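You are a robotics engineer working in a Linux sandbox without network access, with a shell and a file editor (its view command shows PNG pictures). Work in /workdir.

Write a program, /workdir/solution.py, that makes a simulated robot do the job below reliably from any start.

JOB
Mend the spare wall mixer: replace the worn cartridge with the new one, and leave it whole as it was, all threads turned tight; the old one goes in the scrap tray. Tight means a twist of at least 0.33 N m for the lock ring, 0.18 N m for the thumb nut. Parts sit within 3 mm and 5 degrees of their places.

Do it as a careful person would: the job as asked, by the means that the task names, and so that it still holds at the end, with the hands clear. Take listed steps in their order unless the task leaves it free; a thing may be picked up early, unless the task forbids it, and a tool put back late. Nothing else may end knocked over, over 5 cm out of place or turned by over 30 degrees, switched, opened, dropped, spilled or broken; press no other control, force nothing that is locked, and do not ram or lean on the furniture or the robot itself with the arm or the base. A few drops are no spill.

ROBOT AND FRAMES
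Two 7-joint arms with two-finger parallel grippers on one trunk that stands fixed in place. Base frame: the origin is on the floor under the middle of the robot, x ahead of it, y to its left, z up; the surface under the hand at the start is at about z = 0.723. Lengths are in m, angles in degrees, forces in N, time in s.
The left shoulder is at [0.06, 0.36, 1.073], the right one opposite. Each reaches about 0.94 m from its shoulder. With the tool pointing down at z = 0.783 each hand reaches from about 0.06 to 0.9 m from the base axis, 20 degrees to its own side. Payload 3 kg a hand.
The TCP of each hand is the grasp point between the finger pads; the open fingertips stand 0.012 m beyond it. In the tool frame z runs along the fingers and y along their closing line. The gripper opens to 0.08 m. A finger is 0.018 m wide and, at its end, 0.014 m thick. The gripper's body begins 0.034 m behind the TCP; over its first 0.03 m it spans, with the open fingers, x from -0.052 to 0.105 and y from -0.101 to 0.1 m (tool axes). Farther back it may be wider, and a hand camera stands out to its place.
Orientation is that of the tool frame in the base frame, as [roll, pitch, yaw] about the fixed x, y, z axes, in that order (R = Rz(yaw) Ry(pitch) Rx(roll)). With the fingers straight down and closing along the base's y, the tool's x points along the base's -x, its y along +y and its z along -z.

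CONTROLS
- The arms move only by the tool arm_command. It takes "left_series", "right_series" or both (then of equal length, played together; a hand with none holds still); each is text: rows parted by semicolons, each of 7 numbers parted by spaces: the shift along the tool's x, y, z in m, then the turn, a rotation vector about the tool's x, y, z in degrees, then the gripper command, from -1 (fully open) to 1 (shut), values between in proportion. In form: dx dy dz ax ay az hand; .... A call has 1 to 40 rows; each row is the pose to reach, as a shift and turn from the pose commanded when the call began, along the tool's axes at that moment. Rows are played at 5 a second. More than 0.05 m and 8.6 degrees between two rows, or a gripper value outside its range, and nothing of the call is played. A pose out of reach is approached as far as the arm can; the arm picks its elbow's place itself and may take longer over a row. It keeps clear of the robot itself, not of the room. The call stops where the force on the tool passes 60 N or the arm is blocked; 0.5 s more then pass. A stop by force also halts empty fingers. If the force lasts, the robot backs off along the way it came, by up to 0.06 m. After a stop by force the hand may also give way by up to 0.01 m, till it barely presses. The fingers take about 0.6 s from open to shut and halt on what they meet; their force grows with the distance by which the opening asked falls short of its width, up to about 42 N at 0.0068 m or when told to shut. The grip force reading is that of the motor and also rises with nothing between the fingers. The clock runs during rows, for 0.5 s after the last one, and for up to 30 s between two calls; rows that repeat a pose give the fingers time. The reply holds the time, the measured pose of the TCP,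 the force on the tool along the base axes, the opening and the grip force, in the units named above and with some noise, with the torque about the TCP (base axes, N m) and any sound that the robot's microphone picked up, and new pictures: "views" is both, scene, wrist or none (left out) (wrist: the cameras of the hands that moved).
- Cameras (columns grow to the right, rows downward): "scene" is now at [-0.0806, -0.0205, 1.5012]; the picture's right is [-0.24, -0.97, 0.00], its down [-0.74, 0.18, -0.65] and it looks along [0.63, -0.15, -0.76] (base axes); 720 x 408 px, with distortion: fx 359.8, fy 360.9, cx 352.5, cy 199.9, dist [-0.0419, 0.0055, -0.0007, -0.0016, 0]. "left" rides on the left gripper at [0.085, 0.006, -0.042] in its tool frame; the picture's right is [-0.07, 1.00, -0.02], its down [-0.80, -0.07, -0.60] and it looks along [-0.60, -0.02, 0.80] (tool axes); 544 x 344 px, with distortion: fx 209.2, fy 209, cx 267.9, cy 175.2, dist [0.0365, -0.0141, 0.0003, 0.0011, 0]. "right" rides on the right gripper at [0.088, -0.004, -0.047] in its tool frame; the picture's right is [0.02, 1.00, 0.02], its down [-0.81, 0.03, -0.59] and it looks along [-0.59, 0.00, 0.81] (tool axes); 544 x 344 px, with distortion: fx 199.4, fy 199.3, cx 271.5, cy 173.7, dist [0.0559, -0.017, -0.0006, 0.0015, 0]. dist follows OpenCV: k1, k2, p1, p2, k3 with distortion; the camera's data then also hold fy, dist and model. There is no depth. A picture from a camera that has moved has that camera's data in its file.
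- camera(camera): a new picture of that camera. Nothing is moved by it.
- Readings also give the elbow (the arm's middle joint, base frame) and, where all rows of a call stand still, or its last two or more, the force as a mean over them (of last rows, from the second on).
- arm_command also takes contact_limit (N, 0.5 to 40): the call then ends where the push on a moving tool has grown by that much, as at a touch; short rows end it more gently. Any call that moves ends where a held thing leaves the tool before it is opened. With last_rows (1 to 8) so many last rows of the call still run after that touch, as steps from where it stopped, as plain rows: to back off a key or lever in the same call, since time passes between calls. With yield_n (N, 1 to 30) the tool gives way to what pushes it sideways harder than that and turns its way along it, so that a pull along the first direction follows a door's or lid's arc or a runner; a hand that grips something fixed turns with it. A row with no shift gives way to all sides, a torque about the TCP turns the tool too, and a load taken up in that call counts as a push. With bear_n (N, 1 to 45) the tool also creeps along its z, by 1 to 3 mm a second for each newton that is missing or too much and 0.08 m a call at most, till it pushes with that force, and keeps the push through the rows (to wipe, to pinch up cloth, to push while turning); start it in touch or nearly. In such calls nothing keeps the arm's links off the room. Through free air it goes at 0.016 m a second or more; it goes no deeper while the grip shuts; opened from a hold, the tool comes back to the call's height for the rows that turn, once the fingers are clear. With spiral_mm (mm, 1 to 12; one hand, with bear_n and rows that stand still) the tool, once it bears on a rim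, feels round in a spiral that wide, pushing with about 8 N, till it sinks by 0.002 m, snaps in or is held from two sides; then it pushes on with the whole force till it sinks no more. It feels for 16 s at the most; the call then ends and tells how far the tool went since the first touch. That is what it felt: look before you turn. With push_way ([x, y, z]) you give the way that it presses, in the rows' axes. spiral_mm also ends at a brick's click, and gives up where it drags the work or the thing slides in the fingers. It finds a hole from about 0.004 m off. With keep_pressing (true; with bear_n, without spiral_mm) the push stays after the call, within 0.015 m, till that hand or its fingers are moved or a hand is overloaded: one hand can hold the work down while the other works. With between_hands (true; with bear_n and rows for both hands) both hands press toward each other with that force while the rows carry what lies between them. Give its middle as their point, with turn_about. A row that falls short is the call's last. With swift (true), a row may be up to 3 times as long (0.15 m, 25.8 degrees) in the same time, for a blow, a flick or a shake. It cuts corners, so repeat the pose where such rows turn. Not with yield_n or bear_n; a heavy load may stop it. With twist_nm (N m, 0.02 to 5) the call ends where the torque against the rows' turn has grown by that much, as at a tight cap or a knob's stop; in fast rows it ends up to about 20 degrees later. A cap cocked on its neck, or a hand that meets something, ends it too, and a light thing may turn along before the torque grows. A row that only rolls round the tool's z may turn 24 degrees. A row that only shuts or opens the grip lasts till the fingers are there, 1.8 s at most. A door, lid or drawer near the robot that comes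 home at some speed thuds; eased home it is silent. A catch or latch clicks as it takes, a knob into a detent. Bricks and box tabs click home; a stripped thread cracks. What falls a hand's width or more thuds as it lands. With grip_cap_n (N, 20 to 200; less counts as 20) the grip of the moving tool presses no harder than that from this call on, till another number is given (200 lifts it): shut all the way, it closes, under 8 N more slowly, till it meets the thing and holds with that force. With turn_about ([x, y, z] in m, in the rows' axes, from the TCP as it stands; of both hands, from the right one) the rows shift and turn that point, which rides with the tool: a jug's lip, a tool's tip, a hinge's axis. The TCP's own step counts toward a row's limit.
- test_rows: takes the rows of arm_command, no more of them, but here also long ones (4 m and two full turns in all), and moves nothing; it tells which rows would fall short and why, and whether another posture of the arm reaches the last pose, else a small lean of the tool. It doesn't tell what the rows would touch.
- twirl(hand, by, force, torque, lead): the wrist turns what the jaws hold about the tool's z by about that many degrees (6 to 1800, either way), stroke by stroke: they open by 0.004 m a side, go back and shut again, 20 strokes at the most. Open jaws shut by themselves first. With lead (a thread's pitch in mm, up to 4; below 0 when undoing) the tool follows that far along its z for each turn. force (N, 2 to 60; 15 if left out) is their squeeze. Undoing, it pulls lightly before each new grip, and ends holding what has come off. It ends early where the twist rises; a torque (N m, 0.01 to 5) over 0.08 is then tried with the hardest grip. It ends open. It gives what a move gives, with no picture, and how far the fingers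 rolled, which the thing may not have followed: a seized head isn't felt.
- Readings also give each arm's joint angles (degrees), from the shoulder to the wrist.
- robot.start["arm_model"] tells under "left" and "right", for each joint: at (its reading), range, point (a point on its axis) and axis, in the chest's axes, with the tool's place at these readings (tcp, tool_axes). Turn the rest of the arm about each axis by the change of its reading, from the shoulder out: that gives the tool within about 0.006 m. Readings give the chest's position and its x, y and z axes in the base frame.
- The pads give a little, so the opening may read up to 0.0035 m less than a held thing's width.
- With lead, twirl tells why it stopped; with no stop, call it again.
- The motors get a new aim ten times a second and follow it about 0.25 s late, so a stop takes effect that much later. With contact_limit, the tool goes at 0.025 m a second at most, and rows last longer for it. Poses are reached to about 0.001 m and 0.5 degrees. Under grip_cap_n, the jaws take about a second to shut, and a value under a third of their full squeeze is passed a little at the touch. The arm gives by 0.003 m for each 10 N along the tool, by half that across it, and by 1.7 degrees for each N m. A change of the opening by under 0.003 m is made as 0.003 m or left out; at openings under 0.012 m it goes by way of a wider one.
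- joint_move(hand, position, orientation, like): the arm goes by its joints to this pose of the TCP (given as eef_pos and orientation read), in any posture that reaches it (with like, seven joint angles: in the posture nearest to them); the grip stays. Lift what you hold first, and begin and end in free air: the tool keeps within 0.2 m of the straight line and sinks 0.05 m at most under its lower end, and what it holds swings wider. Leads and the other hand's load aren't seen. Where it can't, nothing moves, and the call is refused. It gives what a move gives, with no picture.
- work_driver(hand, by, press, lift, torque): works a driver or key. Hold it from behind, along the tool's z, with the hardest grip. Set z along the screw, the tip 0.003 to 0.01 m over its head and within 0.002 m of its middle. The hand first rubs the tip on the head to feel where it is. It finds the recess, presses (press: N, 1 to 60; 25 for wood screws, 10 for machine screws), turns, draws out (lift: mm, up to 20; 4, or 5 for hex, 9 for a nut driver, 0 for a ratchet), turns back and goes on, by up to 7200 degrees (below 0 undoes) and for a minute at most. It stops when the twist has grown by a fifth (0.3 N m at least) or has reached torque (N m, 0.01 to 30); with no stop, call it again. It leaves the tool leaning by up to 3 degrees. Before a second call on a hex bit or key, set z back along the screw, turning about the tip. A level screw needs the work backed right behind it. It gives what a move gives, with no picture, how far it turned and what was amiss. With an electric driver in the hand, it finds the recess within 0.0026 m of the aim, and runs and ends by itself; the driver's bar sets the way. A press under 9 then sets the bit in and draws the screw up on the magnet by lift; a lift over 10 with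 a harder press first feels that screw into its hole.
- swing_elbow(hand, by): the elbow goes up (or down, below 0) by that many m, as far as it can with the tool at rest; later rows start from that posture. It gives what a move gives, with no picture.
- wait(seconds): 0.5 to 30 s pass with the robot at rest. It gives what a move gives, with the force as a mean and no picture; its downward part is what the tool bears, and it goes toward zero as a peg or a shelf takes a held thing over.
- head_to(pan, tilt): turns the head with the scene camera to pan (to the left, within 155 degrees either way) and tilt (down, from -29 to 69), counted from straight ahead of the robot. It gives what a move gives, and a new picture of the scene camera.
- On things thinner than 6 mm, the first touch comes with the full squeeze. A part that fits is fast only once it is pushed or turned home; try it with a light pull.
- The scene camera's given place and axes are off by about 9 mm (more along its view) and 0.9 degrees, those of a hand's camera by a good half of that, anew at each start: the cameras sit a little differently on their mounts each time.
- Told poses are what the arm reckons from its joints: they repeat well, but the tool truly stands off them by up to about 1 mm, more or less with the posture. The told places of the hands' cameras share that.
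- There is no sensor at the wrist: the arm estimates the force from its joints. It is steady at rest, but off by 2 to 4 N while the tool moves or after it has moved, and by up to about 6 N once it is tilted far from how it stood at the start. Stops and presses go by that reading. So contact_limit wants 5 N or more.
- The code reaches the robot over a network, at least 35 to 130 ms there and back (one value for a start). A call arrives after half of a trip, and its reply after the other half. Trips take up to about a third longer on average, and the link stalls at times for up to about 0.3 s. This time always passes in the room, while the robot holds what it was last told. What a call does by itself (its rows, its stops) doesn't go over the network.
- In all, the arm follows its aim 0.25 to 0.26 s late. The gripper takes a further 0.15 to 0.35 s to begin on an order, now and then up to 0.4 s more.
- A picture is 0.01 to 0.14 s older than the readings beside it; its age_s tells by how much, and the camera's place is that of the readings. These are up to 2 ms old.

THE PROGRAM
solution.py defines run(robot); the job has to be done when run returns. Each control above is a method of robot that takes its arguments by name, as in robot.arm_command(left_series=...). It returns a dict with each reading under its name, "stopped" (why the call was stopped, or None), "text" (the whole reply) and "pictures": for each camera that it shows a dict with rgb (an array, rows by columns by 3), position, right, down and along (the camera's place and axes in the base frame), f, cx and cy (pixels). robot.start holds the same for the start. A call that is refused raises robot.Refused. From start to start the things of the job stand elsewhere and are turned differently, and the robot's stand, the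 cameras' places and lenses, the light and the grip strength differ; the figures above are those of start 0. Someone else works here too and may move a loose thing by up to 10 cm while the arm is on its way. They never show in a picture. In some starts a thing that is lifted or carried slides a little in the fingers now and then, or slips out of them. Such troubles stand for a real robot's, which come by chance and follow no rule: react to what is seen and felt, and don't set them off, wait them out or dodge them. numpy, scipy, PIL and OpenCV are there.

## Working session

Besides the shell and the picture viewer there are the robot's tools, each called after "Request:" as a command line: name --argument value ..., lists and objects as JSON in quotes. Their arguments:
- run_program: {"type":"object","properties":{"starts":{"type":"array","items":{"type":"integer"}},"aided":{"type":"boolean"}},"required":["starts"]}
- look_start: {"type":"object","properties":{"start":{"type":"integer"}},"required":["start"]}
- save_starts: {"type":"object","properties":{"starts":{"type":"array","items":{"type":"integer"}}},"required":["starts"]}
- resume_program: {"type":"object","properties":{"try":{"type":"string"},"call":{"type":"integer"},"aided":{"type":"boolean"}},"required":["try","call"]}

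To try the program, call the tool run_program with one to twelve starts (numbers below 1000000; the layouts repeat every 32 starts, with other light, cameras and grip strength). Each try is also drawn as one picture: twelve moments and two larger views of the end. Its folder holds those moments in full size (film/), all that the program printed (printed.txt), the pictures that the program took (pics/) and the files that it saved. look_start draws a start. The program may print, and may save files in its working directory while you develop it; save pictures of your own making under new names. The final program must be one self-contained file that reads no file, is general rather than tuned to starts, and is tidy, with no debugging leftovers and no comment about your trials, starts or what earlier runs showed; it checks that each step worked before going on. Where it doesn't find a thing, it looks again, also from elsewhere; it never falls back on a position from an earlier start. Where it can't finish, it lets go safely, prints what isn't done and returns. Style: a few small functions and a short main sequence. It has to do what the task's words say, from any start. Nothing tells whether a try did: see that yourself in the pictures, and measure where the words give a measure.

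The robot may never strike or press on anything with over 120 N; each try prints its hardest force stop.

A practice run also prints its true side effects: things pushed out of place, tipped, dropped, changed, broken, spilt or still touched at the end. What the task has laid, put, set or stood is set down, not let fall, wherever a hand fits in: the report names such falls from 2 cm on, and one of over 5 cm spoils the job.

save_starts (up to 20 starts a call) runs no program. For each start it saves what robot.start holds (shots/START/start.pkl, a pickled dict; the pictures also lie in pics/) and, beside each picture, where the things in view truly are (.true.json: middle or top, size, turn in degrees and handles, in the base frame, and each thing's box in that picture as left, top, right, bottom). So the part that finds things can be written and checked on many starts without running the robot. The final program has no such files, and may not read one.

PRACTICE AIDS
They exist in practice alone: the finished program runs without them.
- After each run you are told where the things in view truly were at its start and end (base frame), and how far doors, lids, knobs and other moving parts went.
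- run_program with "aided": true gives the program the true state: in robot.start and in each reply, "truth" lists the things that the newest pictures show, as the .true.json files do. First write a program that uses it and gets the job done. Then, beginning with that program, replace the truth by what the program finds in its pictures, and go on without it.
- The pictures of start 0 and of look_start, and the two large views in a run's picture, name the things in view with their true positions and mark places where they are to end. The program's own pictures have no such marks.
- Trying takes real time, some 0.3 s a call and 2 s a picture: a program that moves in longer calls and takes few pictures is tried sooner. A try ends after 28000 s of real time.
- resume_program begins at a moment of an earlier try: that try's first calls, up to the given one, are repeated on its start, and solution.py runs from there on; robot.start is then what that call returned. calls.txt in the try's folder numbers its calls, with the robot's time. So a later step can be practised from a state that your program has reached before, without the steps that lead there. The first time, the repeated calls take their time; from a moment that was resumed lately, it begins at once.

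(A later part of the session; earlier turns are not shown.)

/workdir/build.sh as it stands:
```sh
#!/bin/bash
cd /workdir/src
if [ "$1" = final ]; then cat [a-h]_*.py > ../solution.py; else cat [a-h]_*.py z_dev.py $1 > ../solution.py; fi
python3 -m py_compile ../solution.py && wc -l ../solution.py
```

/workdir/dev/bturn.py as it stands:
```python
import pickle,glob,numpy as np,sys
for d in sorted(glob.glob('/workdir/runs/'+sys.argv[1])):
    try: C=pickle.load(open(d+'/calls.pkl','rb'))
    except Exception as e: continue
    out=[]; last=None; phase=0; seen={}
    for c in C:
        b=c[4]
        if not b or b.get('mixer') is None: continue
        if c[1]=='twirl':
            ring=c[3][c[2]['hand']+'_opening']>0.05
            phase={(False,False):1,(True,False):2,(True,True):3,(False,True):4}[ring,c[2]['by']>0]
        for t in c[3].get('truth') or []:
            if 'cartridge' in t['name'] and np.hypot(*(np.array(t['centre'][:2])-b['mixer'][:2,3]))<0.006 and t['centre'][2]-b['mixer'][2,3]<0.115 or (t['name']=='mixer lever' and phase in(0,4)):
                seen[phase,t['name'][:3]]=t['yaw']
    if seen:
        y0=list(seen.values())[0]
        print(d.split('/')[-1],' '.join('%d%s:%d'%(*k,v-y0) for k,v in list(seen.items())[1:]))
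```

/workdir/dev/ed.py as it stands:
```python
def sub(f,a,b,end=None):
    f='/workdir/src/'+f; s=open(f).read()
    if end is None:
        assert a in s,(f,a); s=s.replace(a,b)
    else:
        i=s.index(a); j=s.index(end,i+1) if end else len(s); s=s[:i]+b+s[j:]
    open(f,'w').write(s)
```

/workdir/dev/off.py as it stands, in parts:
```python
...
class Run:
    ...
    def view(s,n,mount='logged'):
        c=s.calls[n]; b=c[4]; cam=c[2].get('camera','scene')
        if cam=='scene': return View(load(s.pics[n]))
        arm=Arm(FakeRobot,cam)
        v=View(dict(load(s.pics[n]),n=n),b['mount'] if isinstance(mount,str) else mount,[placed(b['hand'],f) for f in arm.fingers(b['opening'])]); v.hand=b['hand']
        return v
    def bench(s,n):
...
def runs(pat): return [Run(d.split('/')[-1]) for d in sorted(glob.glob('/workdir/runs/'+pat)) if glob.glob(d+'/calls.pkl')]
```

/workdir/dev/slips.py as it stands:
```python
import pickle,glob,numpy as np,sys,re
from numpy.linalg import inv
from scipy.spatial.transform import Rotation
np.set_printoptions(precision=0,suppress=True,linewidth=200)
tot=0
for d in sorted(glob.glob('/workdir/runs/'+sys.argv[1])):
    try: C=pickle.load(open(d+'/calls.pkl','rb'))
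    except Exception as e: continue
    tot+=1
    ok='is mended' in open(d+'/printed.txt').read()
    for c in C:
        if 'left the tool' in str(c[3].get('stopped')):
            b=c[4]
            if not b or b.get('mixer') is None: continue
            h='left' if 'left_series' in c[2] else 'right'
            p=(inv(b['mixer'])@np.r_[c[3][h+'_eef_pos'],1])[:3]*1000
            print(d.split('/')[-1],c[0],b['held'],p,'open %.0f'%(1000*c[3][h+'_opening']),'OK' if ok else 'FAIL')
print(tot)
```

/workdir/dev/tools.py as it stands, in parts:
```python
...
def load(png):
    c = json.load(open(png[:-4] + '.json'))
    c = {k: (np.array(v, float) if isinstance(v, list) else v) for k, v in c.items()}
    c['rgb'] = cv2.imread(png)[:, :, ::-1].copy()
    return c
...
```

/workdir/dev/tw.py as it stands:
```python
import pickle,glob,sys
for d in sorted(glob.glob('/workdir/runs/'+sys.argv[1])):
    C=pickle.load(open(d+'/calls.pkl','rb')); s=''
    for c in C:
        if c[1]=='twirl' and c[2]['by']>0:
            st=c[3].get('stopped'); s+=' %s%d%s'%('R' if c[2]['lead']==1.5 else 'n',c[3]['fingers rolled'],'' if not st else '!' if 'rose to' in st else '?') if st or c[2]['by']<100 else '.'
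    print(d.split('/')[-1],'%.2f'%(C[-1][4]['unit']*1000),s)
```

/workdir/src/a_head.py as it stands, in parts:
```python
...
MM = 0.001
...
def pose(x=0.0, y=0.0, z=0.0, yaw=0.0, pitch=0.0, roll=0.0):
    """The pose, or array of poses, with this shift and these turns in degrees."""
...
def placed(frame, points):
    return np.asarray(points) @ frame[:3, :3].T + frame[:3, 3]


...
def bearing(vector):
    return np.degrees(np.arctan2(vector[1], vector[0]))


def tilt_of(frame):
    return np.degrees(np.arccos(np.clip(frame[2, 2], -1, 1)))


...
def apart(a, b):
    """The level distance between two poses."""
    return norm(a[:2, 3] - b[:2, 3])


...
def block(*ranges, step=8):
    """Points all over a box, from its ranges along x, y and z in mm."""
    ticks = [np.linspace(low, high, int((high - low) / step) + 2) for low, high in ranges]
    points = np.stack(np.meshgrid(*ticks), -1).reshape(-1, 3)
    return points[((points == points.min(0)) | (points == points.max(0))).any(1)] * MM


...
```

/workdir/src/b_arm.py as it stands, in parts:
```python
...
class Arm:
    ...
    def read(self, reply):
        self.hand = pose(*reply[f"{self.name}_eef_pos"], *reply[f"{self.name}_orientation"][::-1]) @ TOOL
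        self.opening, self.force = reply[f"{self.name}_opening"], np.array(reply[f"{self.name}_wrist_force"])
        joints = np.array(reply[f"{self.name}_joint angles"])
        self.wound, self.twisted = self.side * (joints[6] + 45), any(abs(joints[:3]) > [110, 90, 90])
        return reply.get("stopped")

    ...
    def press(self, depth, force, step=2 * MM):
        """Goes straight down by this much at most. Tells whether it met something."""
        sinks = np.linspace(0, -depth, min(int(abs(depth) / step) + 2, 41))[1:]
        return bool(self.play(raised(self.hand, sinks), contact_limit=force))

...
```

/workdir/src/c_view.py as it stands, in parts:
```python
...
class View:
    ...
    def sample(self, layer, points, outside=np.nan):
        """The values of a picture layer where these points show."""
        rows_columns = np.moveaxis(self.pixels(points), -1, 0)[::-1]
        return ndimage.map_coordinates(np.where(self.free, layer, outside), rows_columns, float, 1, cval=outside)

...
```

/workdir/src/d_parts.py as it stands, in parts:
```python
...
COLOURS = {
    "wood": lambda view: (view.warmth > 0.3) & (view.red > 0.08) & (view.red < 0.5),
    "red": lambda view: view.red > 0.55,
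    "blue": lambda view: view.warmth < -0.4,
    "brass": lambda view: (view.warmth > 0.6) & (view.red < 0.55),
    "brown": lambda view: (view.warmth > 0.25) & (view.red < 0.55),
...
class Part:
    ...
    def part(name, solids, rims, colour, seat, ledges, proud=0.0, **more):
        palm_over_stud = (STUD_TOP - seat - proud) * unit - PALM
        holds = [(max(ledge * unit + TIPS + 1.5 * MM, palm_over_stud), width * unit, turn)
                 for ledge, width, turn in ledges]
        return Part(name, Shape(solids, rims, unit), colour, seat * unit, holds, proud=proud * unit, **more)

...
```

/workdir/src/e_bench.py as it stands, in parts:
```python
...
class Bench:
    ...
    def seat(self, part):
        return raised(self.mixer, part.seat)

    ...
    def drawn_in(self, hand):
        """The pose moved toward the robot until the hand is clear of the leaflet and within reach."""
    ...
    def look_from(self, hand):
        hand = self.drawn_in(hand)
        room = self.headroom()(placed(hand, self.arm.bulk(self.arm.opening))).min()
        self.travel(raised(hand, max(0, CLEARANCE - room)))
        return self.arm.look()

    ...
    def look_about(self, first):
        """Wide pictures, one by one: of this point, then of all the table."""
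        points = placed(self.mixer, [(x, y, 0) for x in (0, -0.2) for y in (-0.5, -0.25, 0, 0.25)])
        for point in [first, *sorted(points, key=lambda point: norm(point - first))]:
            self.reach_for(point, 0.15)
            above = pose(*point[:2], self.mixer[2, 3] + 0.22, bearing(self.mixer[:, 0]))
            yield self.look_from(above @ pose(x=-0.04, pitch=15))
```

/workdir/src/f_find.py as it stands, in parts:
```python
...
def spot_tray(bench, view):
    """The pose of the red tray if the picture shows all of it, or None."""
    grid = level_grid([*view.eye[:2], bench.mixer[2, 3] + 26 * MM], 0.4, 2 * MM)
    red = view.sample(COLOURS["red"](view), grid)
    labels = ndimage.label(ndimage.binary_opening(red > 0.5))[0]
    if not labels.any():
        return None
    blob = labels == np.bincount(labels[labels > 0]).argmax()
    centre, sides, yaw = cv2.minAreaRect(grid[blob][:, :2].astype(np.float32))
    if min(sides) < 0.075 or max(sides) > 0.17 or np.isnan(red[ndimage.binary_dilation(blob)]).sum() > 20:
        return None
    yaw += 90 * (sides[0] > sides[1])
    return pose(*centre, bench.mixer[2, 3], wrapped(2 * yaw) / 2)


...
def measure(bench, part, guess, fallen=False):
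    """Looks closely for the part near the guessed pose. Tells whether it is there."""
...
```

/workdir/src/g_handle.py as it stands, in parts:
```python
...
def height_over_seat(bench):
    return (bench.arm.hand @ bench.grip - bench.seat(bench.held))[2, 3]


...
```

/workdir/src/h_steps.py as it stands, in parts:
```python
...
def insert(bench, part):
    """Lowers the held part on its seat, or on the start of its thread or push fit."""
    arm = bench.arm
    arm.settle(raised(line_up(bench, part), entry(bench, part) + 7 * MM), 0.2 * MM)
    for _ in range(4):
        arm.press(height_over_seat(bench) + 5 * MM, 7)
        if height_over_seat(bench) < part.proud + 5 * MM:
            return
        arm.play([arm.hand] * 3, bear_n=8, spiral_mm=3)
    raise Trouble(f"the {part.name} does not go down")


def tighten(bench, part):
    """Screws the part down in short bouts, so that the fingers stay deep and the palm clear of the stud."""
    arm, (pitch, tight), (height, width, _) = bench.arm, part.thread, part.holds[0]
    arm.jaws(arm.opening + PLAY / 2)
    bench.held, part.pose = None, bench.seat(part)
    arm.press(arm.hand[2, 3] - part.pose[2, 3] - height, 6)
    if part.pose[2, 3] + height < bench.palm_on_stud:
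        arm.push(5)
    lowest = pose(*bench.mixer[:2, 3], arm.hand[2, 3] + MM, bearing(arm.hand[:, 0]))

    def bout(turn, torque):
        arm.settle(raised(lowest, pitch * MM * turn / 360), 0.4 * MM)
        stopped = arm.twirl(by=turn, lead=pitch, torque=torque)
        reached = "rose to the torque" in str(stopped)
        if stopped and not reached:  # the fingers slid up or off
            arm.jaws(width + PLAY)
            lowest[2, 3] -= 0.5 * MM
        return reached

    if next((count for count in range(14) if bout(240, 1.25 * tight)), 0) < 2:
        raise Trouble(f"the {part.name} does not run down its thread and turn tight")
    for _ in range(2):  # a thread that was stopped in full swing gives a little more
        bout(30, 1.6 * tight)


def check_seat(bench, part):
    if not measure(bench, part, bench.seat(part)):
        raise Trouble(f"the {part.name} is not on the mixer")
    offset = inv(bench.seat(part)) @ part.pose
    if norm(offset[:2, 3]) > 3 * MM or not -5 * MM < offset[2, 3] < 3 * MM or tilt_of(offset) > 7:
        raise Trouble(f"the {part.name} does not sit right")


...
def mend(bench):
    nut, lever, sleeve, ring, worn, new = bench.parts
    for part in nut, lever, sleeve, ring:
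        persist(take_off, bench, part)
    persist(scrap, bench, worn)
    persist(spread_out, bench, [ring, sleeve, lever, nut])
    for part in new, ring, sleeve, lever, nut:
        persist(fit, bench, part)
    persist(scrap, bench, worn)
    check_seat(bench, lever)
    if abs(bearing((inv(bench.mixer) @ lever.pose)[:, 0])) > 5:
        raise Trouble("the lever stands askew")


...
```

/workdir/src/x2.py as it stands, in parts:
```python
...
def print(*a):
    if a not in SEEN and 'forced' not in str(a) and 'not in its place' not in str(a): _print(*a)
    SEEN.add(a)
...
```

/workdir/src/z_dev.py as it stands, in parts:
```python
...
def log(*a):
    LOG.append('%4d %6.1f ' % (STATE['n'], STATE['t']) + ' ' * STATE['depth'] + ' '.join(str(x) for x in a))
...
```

```bash
cd /workdir/dev; cat > e.py <<'EOF'
from ed import sub
sub('h_steps.py','''        arm.press(height_over_seat(bench) + 5 * MM, 7)
''','''        if not arm.press(height_over_seat(bench) - part.proud - 3 * MM, 7):
            arm.press(part.proud + 8 * MM, 7, MM)
''')
sub('h_steps.py','''    arm.press(arm.hand[2, 3] - part.pose[2, 3] - height, 6)
''','''    arm.press(arm.hand[2, 3] - part.pose[2, 3] - height, 6, MM)
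''')
sub('h_steps.py','''    check_seat(bench, lever)
    if abs(bearing''','''    if not measure(bench, lever, bench.seat(lever)) or abs(bearing''')
sub('h_steps.py','tilt_of(offset) > 7','tilt_of(offset) > 8')
EOF
python3 e.py; cd ..; ./build.sh; awk 'length>120' src/[a-h]_*.py; sed -n '/^def insert/,/^def check_seat/p' src/h_steps.py
```

```text
1449 ../solution.py
def insert(bench, part):
    """Lowers the held part on its seat, or on the start of its thread or push fit."""
    arm = bench.arm
    arm.settle(raised(line_up(bench, part), entry(bench, part) + 7 * MM), 0.2 * MM)
    for _ in range(4):
        if not arm.press(height_over_seat(bench) - part.proud - 3 * MM, 7):
            arm.press(part.proud + 8 * MM, 7, MM)
        if height_over_seat(bench) < part.proud + 5 * MM:
            return
        arm.play([arm.hand] * 3, bear_n=8, spiral_mm=3)
    raise Trouble(f"the {part.name} does not go down")


def tighten(bench, part):
    """Screws the part down in short bouts, so that the fingers stay deep and the palm clear of the stud."""
    arm, (pitch, tight), (height, width, _) = bench.arm, part.thread, part.holds[0]
    arm.jaws(arm.opening + PLAY / 2)
    bench.held, part.pose = None, bench.seat(part)
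    arm.press(arm.hand[2, 3] - part.pose[2, 3] - height, 6, MM)
    if part.pose[2, 3] + height < bench.palm_on_stud:
        arm.push(5)
    lowest = pose(*bench.mixer[:2, 3], arm.hand[2, 3] + MM, bearing(arm.hand[:, 0]))

    def bout(turn, torque):
        arm.settle(raised(lowest, pitch * MM * turn / 360), 0.4 * MM)
        stopped = arm.twirl(by=turn, lead=pitch, torque=torque)
        reached = "rose to the torque" in str(stopped)
        if stopped and not reached:  # the fingers slid up or off
            arm.jaws(width + PLAY)
            lowest[2, 3] -= 0.5 * MM
        return reached

    if next((count for count in range(14) if bout(240, 1.25 * tight)), 0) < 2:
        raise Trouble(f"the {part.name} does not run down its thread and turn tight")
    for _ in range(2):  # a thread that was stopped in full swing gives a little more
        bout(30, 1.6 * tight)


def check_seat(bench, part):
```

Request:
run_program --starts '[115,116,117,118,119,120,121,122,124,125,126,127]' --aided true

```text
start 115: the program ran to its end; ended at 1364 s after 595 calls; force stops 0; side effects: none; picture: runs/042_start115/film.png
truly, at the start (base frame, m): new cartridge middle [0.62, -0.237, 0.755], turned -74.0 degrees; cover sleeve middle [0.728, -0.03, 0.805], turned -105.0 degrees; mixer lever middle [0.695, -0.021, 0.832], turned -105.0 degrees; thumb nut middle [0.728, -0.03, 0.852], turned 62.0 degrees; scrap top [0.652, -0.364, 0.722], turned -100.0 degrees; scrap tray middle [0.652, -0.364, 0.731], turned -100.0 degrees
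truly, at the end (base frame, m): new cartridge middle [0.726, -0.029, 0.816], turned -102.0 degrees; cover sleeve middle [0.729, -0.03, 0.805], turned -105.0 degrees; mixer lever middle [0.695, -0.022, 0.833], turned -103.0 degrees; thumb nut middle [0.728, -0.03, 0.851], turned 66.0 degrees; worn cartridge middle [0.648, -0.363, 0.759], turned -98.0 degrees; scrap top [0.652, -0.364, 0.722], turned -100.0 degrees
Setback: the part slipped out of the fingers.
The mixer is mended, and the worn cartridge is in the scrap tray.
calls 595 time 1363.6 cpu 66

start 116: the program ran to its end; ended at 1513 s after 648 calls; force stops 0; side effects: none; picture: runs/042_start116/film.png
truly, at the start (base frame, m): new cartridge middle [0.772, -0.027, 0.753], turned -1.0 degrees; cover sleeve middle [0.73, 0.141, 0.806], turned -98.0 degrees; mixer lever middle [0.694, 0.146, 0.834], turned -98.0 degrees; thumb nut middle [0.73, 0.141, 0.854], turned 22.0 degrees; scrap top [0.743, -0.117, 0.718], turned -47.0 degrees; scrap tray middle [0.743, -0.117, 0.728], turned -47.0 degrees
truly, at the end (base frame, m): cover sleeve middle [0.73, 0.142, 0.805], turned -97.0 degrees; mixer lever middle [0.695, 0.146, 0.834], turned -99.0 degrees; thumb nut middle [0.73, 0.141, 0.854], turned 78.0 degrees; worn cartridge middle [0.738, -0.116, 0.757], turned -107.0 degrees; scrap top [0.743, -0.118, 0.718], turned -47.0 degrees
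The mixer is mended, and the worn cartridge is in the scrap tray.
calls 648 time 1512.8 cpu 75

start 117: the program ran to its end; ended at 1469 s after 623 calls; force stops 0; side effects: none; picture: runs/042_start117/film.png
truly, at the start (base frame, m): new cartridge middle [0.709, -0.032, 0.755], turned 44.0 degrees; cover sleeve middle [0.708, 0.144, 0.812], turned -83.0 degrees; mixer lever middle [0.67, 0.14, 0.842], turned -83.0 degrees; thumb nut middle [0.708, 0.144, 0.863], turned -83.0 degrees; scrap top [0.739, -0.19, 0.718], turned -102.0 degrees; scrap tray middle [0.739, -0.19, 0.728], turned -102.0 degrees
truly, at the end (base frame, m): cover sleeve middle [0.708, 0.144, 0.811], turned -83.0 degrees; mixer lever middle [0.671, 0.14, 0.842], turned -84.0 degrees; thumb nut middle [0.708, 0.144, 0.863], turned 92.0 degrees; worn cartridge middle [0.73, -0.188, 0.759], turned -101.0 degrees; scrap top [0.739, -0.19, 0.718], turned -102.0 degrees
The mixer is mended, and the worn cartridge is in the scrap tray.
calls 623 time 1469.4 cpu 77

start 118: the program ran to its end; ended at 1507 s after 630 calls; force stops 0; side effects: none; picture: runs/042_start118/film.png
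truly, at the start (base frame, m): new cartridge middle [0.787, -0.174, 0.752], turned 101.0 degrees; cover sleeve middle [0.743, 0.025, 0.803], turned -99.0 degrees; mixer lever middle [0.708, 0.03, 0.832], turned -99.0 degrees; thumb nut middle [0.743, 0.025, 0.851], turned -99.0 degrees; scrap top [0.702, -0.318, 0.718], turned -108.0 degrees; scrap tray middle [0.702, -0.318, 0.728], turned -108.0 degrees
truly, at the end (base frame, m): cover sleeve middle [0.743, 0.024, 0.803], turned -99.0 degrees; mixer lever middle [0.708, 0.03, 0.832], turned -99.0 degrees; thumb nut middle [0.743, 0.025, 0.851], turned 126.0 degrees; worn cartridge middle [0.699, -0.318, 0.756], turned -94.0 degrees; scrap top [0.702, -0.318, 0.718], turned -108.0 degrees
The mixer is mended, and the worn cartridge is in the scrap tray.
calls 630 time 1507.3 cpu 70

start 119: the program ran to its end; ended at 1598 s after 659 calls; force stops 0; side effects: none; picture: runs/042_start119/film.png
truly, at the start (base frame, m): new cartridge middle [0.791, -0.183, 0.756], turned -166.0 degrees; cover sleeve middle [0.734, 0.081, 0.806], turned -95.0 degrees; mixer lever middle [0.7, 0.084, 0.832], turned -95.0 degrees; thumb nut middle [0.734, 0.081, 0.853], turned 16.0 degrees; scrap top [0.621, -0.107, 0.723], turned 98.0 degrees; scrap tray middle [0.621, -0.107, 0.732], turned 98.0 degrees
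truly, at the end (base frame, m): cover sleeve middle [0.734, 0.082, 0.806], turned -97.0 degrees; mixer lever middle [0.701, 0.084, 0.833], turned -96.0 degrees; thumb nut middle [0.734, 0.081, 0.852], turned -5.0 degrees; worn cartridge middle [0.618, -0.108, 0.76], turned -98.0 degrees; scrap top [0.621, -0.107, 0.723], turned 98.0 degrees
Setback: the part slipped out of the fingers.
The mixer is mended, and the worn cartridge is in the scrap tray.
calls 659 time 1598.0 cpu 75

start 120: the program ran to its end; ended at 1508 s after 600 calls; force stops 0; side effects: none; picture: runs/042_start120/film.png
truly, at the start (base frame, m): new cartridge middle [0.657, 0.033, 0.764], turned -43.0 degrees; cover sleeve middle [0.772, 0.154, 0.813], turned -94.0 degrees; mixer lever middle [0.738, 0.156, 0.838], turned -94.0 degrees; thumb nut middle [0.772, 0.154, 0.859], turned 57.0 degrees; scrap top [0.788, -0.1, 0.731], turned 53.0 degrees; scrap tray middle [0.788, -0.1, 0.741], turned 53.0 degrees
truly, at the end (base frame, m): cover sleeve middle [0.771, 0.154, 0.813], turned -94.0 degrees; mixer lever middle [0.739, 0.157, 0.84], turned -96.0 degrees; thumb nut middle [0.772, 0.154, 0.858], turned 86.0 degrees; worn cartridge middle [0.78, -0.098, 0.767], turned -96.0 degrees; scrap top [0.788, -0.101, 0.731], turned 53.0 degrees
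The mixer is mended, and the worn cartridge is in the scrap tray.
calls 600 time 1507.7 cpu 68

start 121: the program ran to its end; ended at 1347 s after 583 calls; force stops 0; side effects: none; picture: runs/042_start121/film.png
truly, at the start (base frame, m): new cartridge middle [0.626, -0.218, 0.747], turned -156.0 degrees; cover sleeve middle [0.651, -0.023, 0.795], turned -101.0 degrees; mixer lever middle [0.618, -0.016, 0.822], turned -101.0 degrees; thumb nut middle [0.651, -0.023, 0.841], turned 99.0 degrees; scrap top [0.499, -0.191, 0.715], turned -177.0 degrees; scrap tray middle [0.499, -0.191, 0.724], turned -177.0 degrees
truly, at the end (base frame, m): new cartridge middle [0.65, -0.022, 0.806], turned -97.0 degrees; cover sleeve middle [0.651, -0.022, 0.795], turned -101.0 degrees; mixer lever middle [0.619, -0.018, 0.822], turned -97.0 degrees; thumb nut middle [0.651, -0.023, 0.84], turned -74.0 degrees; worn cartridge middle [0.496, -0.191, 0.751], turned -102.0 degrees; scrap top [0.499, -0.191, 0.715], turned -177.0 degrees
Setback: the part slipped out of the fingers.
The mixer is mended, and the worn cartridge is in the scrap tray.
calls 583 time 1346.8 cpu 79

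start 122: the program ran to its end; ended at 1417 s after 617 calls; force stops 0; side effects: none; picture: runs/042_start122/film.png
truly, at the start (base frame, m): new cartridge middle [0.764, 0.061, 0.771], turned 20.0 degrees; cover sleeve middle [0.615, 0.178, 0.826], turned -88.0 degrees; mixer lever middle [0.577, 0.177, 0.856], turned -88.0 degrees; thumb nut middle [0.615, 0.178, 0.878], turned 178.0 degrees; scrap top [0.62, -0.163, 0.733], turned -91.0 degrees; scrap tray middle [0.62, -0.163, 0.743], turned -91.0 degrees
truly, at the end (base frame, m): cover sleeve middle [0.615, 0.178, 0.826], turned -88.0 degrees; mixer lever middle [0.577, 0.177, 0.857], turned -88.0 degrees; thumb nut middle [0.615, 0.178, 0.877], turned 135.0 degrees; worn cartridge middle [0.615, -0.163, 0.774], turned -90.0 degrees; scrap top [0.62, -0.163, 0.733], turned -91.0 degrees
Setback: the part slipped out of the fingers.
The mixer is mended, and the worn cartridge is in the scrap tray.
calls 617 time 1416.7 cpu 82

start 124: the program ran to its end; ended at 1497 s after 659 calls; force stops 0; side effects: none; picture: runs/042_start124/film.png
truly, at the start (base frame, m): new cartridge middle [0.774, -0.18, 0.749], turned 163.0 degrees; cover sleeve middle [0.696, 0.009, 0.8], turned -96.0 degrees; mixer lever middle [0.661, 0.012, 0.827], turned -96.0 degrees; thumb nut middle [0.696, 0.009, 0.849], turned 1.0 degrees; scrap top [0.651, -0.323, 0.715], turned -99.0 degrees; scrap tray middle [0.651, -0.323, 0.725], turned -99.0 degrees
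truly, at the end (base frame, m): cover sleeve middle [0.696, 0.008, 0.8], turned -96.0 degrees; mixer lever middle [0.662, 0.012, 0.828], turned -96.0 degrees; thumb nut middle [0.696, 0.009, 0.848], turned -35.0 degrees; worn cartridge middle [0.645, -0.327, 0.753], turned -99.0 degrees; scrap top [0.651, -0.323, 0.715], turned -99.0 degrees
The mixer is mended, and the worn cartridge is in the scrap tray.
calls 659 time 1496.8 cpu 75

start 125: the program ran to its end; ended at 1701 s after 744 calls; force stops 0; side effects: none; picture: runs/042_start125/film.png
truly, at the start (base frame, m): new cartridge middle [0.564, 0.012, 0.765], turned -146.0 degrees; cover sleeve middle [0.715, 0.097, 0.815], turned -94.0 degrees; mixer lever middle [0.681, 0.099, 0.841], turned -94.0 degrees; thumb nut middle [0.715, 0.097, 0.862], turned -30.0 degrees; scrap top [0.708, -0.245, 0.732], turned -86.0 degrees; scrap tray middle [0.708, -0.245, 0.742], turned -86.0 degrees
truly, at the end (base frame, m): cover sleeve middle [0.715, 0.097, 0.815], turned -94.0 degrees; mixer lever middle [0.681, 0.097, 0.843], turned -91.0 degrees; thumb nut middle [0.715, 0.097, 0.861], turned 43.0 degrees; worn cartridge middle [0.702, -0.248, 0.769], turned -116.0 degrees; scrap top [0.708, -0.246, 0.732], turned -86.0 degrees
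Setback: the scrap tray is nowhere to be seen.
Setback: the scrap tray is nowhere to be seen.
Setback: the scrap tray is nowhere to be seen.
Setback: the scrap tray is nowhere to be seen.
The mixer is mended, and the worn cartridge is in the scrap tray.
calls 744 time 1701.4 cpu 70

start 126: the program ran to its end; ended at 1328 s after 603 calls; force stops 0; side effects: none; picture: runs/042_start126/film.png
truly, at the start (base frame, m): new cartridge middle [0.583, 0.063, 0.764], turned 33.0 degrees; cover sleeve middle [0.719, 0.261, 0.816], turned -77.0 degrees; mixer lever middle [0.685, 0.254, 0.843], turned -77.0 degrees; thumb nut middle [0.719, 0.261, 0.865], turned -69.0 degrees; scrap top [0.805, -0.004, 0.73], turned 56.0 degrees
truly, at the end (base frame, m): cover sleeve middle [0.72, 0.261, 0.816], turned -77.0 degrees; mixer lever middle [0.686, 0.254, 0.845], turned -78.0 degrees; thumb nut middle [0.719, 0.261, 0.864], turned 135.0 degrees; worn cartridge middle [0.799, -0.002, 0.768], turned -95.0 degrees; scrap top [0.805, -0.004, 0.73], turned 56.0 degrees
The mixer is mended, and the worn cartridge is in the scrap tray.
calls 603 time 1327.9 cpu 69

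start 127: the program ran to its end; ended at 1328 s after 576 calls; force stops 0; side effects: none; picture: runs/042_start127/film.png
truly, at the start (base frame, m): new cartridge middle [0.747, -0.013, 0.756], turned -103.0 degrees; cover sleeve middle [0.662, 0.155, 0.807], turned -93.0 degrees; mixer lever middle [0.626, 0.157, 0.833], turned -93.0 degrees; thumb nut middle [0.662, 0.155, 0.855], turned 36.0 degrees; scrap top [0.634, -0.156, 0.722], turned -75.0 degrees; scrap tray middle [0.634, -0.156, 0.732], turned -75.0 degrees
truly, at the end (base frame, m): cover sleeve middle [0.662, 0.155, 0.807], turned -93.0 degrees; mixer lever middle [0.627, 0.156, 0.834], turned -91.0 degrees; thumb nut middle [0.662, 0.155, 0.853], turned -73.0 degrees; worn cartridge middle [0.632, -0.157, 0.76], turned -89.0 degrees; scrap top [0.634, -0.156, 0.722], turned -75.0 degrees
The mixer is mended, and the worn cartridge is in the scrap tray.
calls 576 time 1328.0 cpu 68
```

```bash
cd /workdir; python3 dev/bturn.py '042*'; python3 dev/tw.py '042*'; python3 dev/slips.py '042*'; W=200 dev/lg 042_start121 | grep -E "new cartridge|push" | tail -12 | cut -c1-200; dev/lg 042_start125 | grep "spot_tray" | cut -c1-130 | head -8;  dev/lg 042_start125 | grep "spot_tray" | tail -1
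```

```text
042_start115 1wor:0 2wor:-1 2new:2 3new:3 4new:3 4mix:2
042_start116 0wor:0 1wor:0 2wor:0 2new:2 3new:0 4new:0 4mix:-1
042_start117 1wor:0 2wor:0 2new:2 3new:0 4new:0 4mix:-1
042_start118 1wor:0 2wor:-2 2new:2 3new:1 4new:1 4mix:0
042_start119 1wor:0 2wor:0 2new:2 3new:1 4new:1 4mix:-1
042_start120 1wor:0 2wor:0 2new:2 3new:-1 4new:-1 4mix:-2
042_start121 1wor:0 2wor:0 2new:3 3new:4 4new:4 4mix:4
042_start122 1wor:0 2wor:1 2new:2 3new:1 4new:1 4mix:0
042_start124 1wor:0 2wor:-1 2new:2 3new:0 4new:0 4mix:0
042_start125 1wor:0 2wor:0 2new:2 3new:4 4new:4 4mix:3
042_start126 1wor:0 2wor:0 2new:1 3new:-1 4new:-1 4mix:-1
042_start127 1wor:0 2wor:0 2new:3 3new:3 4new:3 4mix:2
042_start115 1.01 .... R192! R1! R1!...... n2! n1! n1!
042_start116 1.06 .... R177! R1! R0!..... n177! n1! n1!
042_start117 1.13 .... R191! R0! R0!...... n177! n6! n1!
042_start118 1.04 ... R177! R2! R2!...... n109! n1! n0!
042_start119 1.02 .... R184! R1! R1!....... n63! n1! n0!
042_start120 0.99 .... R177! R1! R11!....... n63! n0! n0!
042_start121 0.98 ... R192! R0! R1!..... n32! n1! n1!
042_start122 1.12 .... R115! R1! R10!...... n22! n1! n0!
042_start124 1.03 .... R11! R16! R16!...... n21! n6! n30
042_start125 1.01 .... R111! R1! R1!....... n42! n1! n1!
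042_start126 1.04 ... R192! R17! R17!..... n21! n2! n11!
042_start127 1.03 .... R114! R1! R0!...... n88! n1! n11!
042_start115 205 lock ring [-132. -205.   39.] open 26 OK
042_start119 534 thumb nut [-135.   77.   93.] open 0 OK
042_start121 434 lever [-140.  169.   31.] open 0 OK
042_start122 145 cover sleeve [-183.  -27.   55.] open 0 OK
12
 263 589.7 measure -> MEASURED new cartridge [14.6 -198.2 0.9 -57.2 0. 0. ] tilt 0 TRUE@263 [14.2 -196.7 0.1] yaw -55 tilt 0 
 266 596.4 FIT new cartridge x1 0.48 at [15. -198.7 0.9 -57.2 0. 0. ] tilt 0 TRUE@266 [14.2 -196.7 0.1] yaw -55 tilt 0 
 272 605.5 insert new cartridge
 275 615.4 FIT new cartridge x1 0.54 at [1.7 0.2 93.5 2.1 0.3 -0.1] tilt 0 TRUE@275 [-1.8 -0.2 94. ] yaw 3 tilt 0 
 297 639.2 push 120.1 -2,0,5 | 119.0 -4,-1,8 | 116.6 -2,-1,7 | 115.5 -2,-2,9 | 115.5 -3,-1,13 | 115.4 -4,-2,18 | 115.4 -6,-3,22 | 115.4 -4,-2,26 | 115.4 -6,-2,30 | 115.3 -4,-2,35 | 115.3 -6,-2,38 | 11
 310 658.7 FIT new cartridge x3 0.46 at [0.3 0.1 60.6 4.2 0.1 -0.2] tilt 0 TRUE@310 [-0.8 0. 59. ] yaw 3 tilt 0 
 310 658.7 FIT new cartridge x3 0.45 at [0.3 -0.1 60.5 -83.2 -0.5 -0.1] tilt 1 TRUE@310 [-0.8 0. 59. ] yaw 3 tilt 0 
 310 658.7 FIT new cartridge x3 0.42 at [0.3 -0.2 60.4 88.7 0.7 0.1] tilt 1 TRUE@310 [-0.8 0. 59. ] yaw 3 tilt 0 
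 310 658.7 FIT new cartridge x3 0.44 at [0.4 -0. 60.4 -166.6 -0.1 0.4] tilt 0 TRUE@310 [-0.8 0. 59. ] yaw 3 tilt 0 
 310 658.7 measure -> MEASURED new cartridge [0.3 0.1 60.6 4.2 0.1 -0.2] tilt 0 TRUE@310 [-0.8 0. 59. ] yaw 3 tilt 0 
 342 722.0 push 97.4 -2,-0,6 | 97.4 -2,-2,11 | 97.4 -0,1,2
 583 1346.8 END new cartridge seat 60.4 TRUE@583 [-0.6 0.4 58.9] yaw 4 tilt 0
 29 38.9 spot_tray -> [704.7 -240.5 728.7 4.1] true [[0.708, -0.245, 0.742], -86.0] 
 218 571.1 spot_tray -> None true [[0.708, -0.245, 0.742], -86.0] 
 220 572.4 spot_tray -> None true [[0.708, -0.245, 0.742], -86.0] 
 250 614.9 spot_tray -> None true [[0.708, -0.245, 0.742], -86.0] 
 256 626.0 spot_tray -> None true [[0.708, -0.245, 0.742], -86.0] 
 258 627.9 spot_tray -> None true [[0.708, -0.245, 0.742], -86.0] 
 260 632.2 spot_tray -> None true [[0.708, -0.245, 0.742], -86.0] 
 262 634.2 spot_tray -> None true [[0.708, -0.245, 0.742], -86.0] 
 722 1650.2 spot_tray -> [704.1 -248.3 728.5 4.2] true [[0.708, -0.246, 0.742], -86.0] 
```

```bash
cd /workdir/dev; cat > t_tr.py <<'EOF'
exec(open('/workdir/dev/off.py').read())
R=Run('042_start125'); ims=[]
for n in (29,218,220,250):
    v=R.view(n); B=R.bench(n)
    im=v.rgb.copy(); m=COLOURS['red'](v); e=m^ndimage.binary_erosion(m); im[e]=[0,255,0]; im[~v.free]*=[1,1,.5]
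    ims.append(im[::-1,::-1].astype(np.uint8))
    P=placed(B.tray,block((-40,40),(-50,50),(26,26),step=5)); print(n,np.nanpercentile(v.sample(v.red,P),[2,10,50,90]))
cv2.imwrite('m1.png',np.vstack([np.hstack(ims[:2]),np.hstack(ims[2:])])[...,::-1])
EOF
python3 t_tr.py
```

```text
Traceback (most recent call last):
  File "/workdir/dev/t_tr.py", line 7, in <module>
    P=placed(B.tray,block((-40,40),(-50,50),(26,26),step=5)); print(n,np.nanpercentile(v.sample(v.red,P),[2,10,50,90]))
  File "<string>", line 46, in placed
TypeError: 'NoneType' object is not subscriptable
```

View /workdir/dev/m1.png

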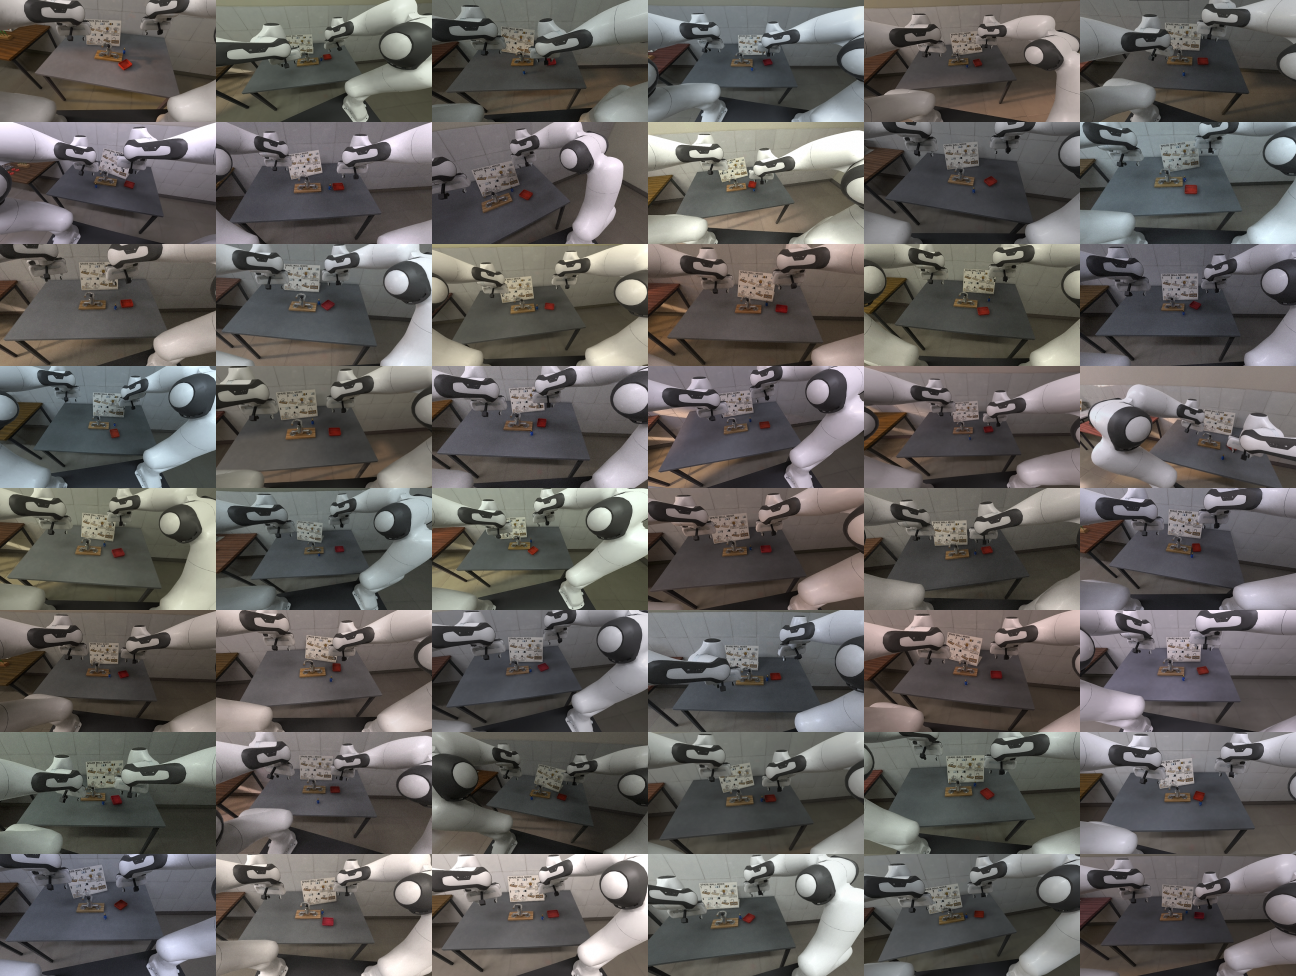

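```bash
cd /workdir/dev; sed -i 's/B=R.bench(n)/B=R.bench(218)/' t_tr.py; cat >> t_tr.py <<'EOF'
import warnings; warnings.simplefilter('ignore')
rows=[]
for R in runs('027*')+runs('03[026]*')+runs('04*'):
    ns=[int(l.split()[0]) for l in open(R.dir+'/log.txt') if 'spot_tray -> [' in l][:2]
    if len(ns)<2: continue
    n=ns[1]; v=R.view(n); B=R.bench(n+1)
    P=placed(B.tray,block((-40,40),(-50,50),(26,26),step=5)); W=placed(B.mixer,block((-48,-32),(-110,110),(16,16),step=5))
    rows.append(np.r_[np.nanpercentile(v.sample(v.red,P),[5,50]),np.nanpercentile(v.sample(v.red,W),[50,95]),np.nanpercentile(v.sample(v.red-0.4*v.warmth,P),[5,50]),np.nanpercentile(v.sample(v.red-0.4*v.warmth,W),[50,95])])
print(len(rows)); print(np.nanpercentile(rows,[0,5,25,50,95,100],axis=0))
EOF
python3 t_tr.py
```

```text
29 [0.92 0.97 1.02 1.12]
218 [0.84 0.94 1.03 1.21]
220 [0.87 0.96 1.03 1.14]
250 [0.72 0.86 0.93 1.17]
63
[[ 0.76  0.92  0.19  0.21  0.36  0.41 -0.06 -0.04]
 [ 0.8   0.96  0.19  0.22  0.38  0.43 -0.04 -0.03]
 [ 0.9   1.05  0.21  0.24  0.48  0.55 -0.02 -0.01]
 [ 0.93  1.11  0.24  0.27  0.53  0.61 -0.01  0.  ]
 [ 1.09  1.25  0.27  0.3   0.65  0.75  0.04  0.05]
 [ 1.13  1.32  0.28  0.32  0.68  0.8   0.05  0.06]]
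```

View /workdir/dev/m1.png

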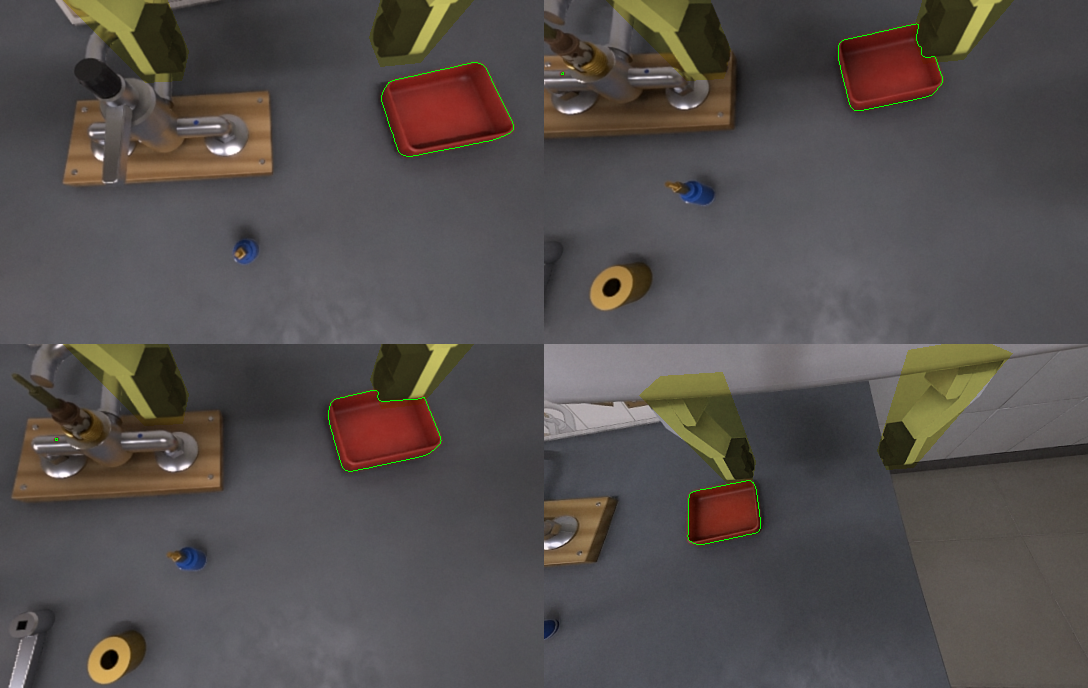

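```bash
cd /workdir/dev; cat > e.py <<'EOF'
from ed import sub
sub('e_bench.py','''            above = pose(*point[:2], self.mixer[2, 3] + 0.22, bearing(self.mixer[:, 0]))
            yield self.look_from(above @ pose(x=-0.04, pitch=15))
''','''            above = pose(*point[:2], self.mixer[2, 3] + 0.22, bearing(self.mixer[:, 0])) @ pose(x=-0.04)
            lean = np.interp(apart(self.drawn_in(above), above), [0, 0.15], [15, -10])
            yield self.look_from(above @ pose(pitch=lean))
''')
sub('f_find.py','.sum() > 20:','.sum() > 35:')
sub('f_find.py','if the picture shows all of it, or None','if the picture shows its four sides, or None')
EOF
python3 e.py; cd ..; python3 - <<'EOF'
import pickle,glob,numpy as np
rows=[]
for d in sorted(glob.glob('/workdir/runs/0[34]*')):
    try: C=pickle.load(open(d+'/calls.pkl','rb'))
    except: continue
    v=[];l=[]
    for c in C:
        b=c[4]
        if not b or b.get('mixer') is None or not b['poses']: continue
        y=np.degrees(np.arctan2(b['mixer'][1,0],b['mixer'][0,0]))
        for t in c[3].get('truth') or []:
            if 'cartridge' in t['name'] and np.hypot(*(np.array(t['centre'][:2])-b['mixer'][:2,3]))<0.006 and t['centre'][2]-b['mixer'][2,3]<101*b['unit']: v.append(t['yaw']+90-y)
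    if v and max(abs(np.array(v)))>3: print(d.split('/')[-1],'%.2f'%(b['unit']*1000),'%.1f %.1f'%(min(v),max(v)))
EOF
grep "MEASURED lever" runs/042_start121/log.txt | tail -1;  grep "MEASURED lever" runs/042_start125/log.txt | tail -1
```

```text
032_start12 1.09 -0.7 3.3
032_start14 1.10 -0.4 3.6
032_start21 1.13 -0.6 3.4
033_start14 1.10 -4.4 3.6
034_start14 1.10 3.6 3.6
036_start106 1.13 -4.4 0.6
041_start235 1.03 0.2 3.2
042_start121 0.98 0.3 4.3
042_start125 1.01 -0.2 3.8
 581 1335.4 measure -> MEASURED lever [  0.    1.4 100.    4.5   1.2   1.4] tilt 2 TRUE@581 [-31.8  -1.8 100.9] yaw 4 tilt 0 (6s)
 742 1689.8 measure -> MEASURED lever [  0.5   0.1 103.2   3.3   0.9   1.1] tilt 1 TRUE@742 [-33.2  -2.4 104.5] yaw 3 tilt 0 (6s)
```

```bash
cd /workdir && ./build.sh && wc -l solution.py && ls && cat build.sh
```

```text
1450 ../solution.py
1450 solution.py
__pycache__
build.sh
dev
pics
runs
shots
solution.py
src
start0
#!/bin/bash
cd /workdir/src
if [ "$1" = final ]; then cat [a-h]_*.py > ../solution.py; else cat [a-h]_*.py z_dev.py $1 > ../solution.py; fi
python3 -m py_compile ../solution.py && wc -l ../solution.py
```

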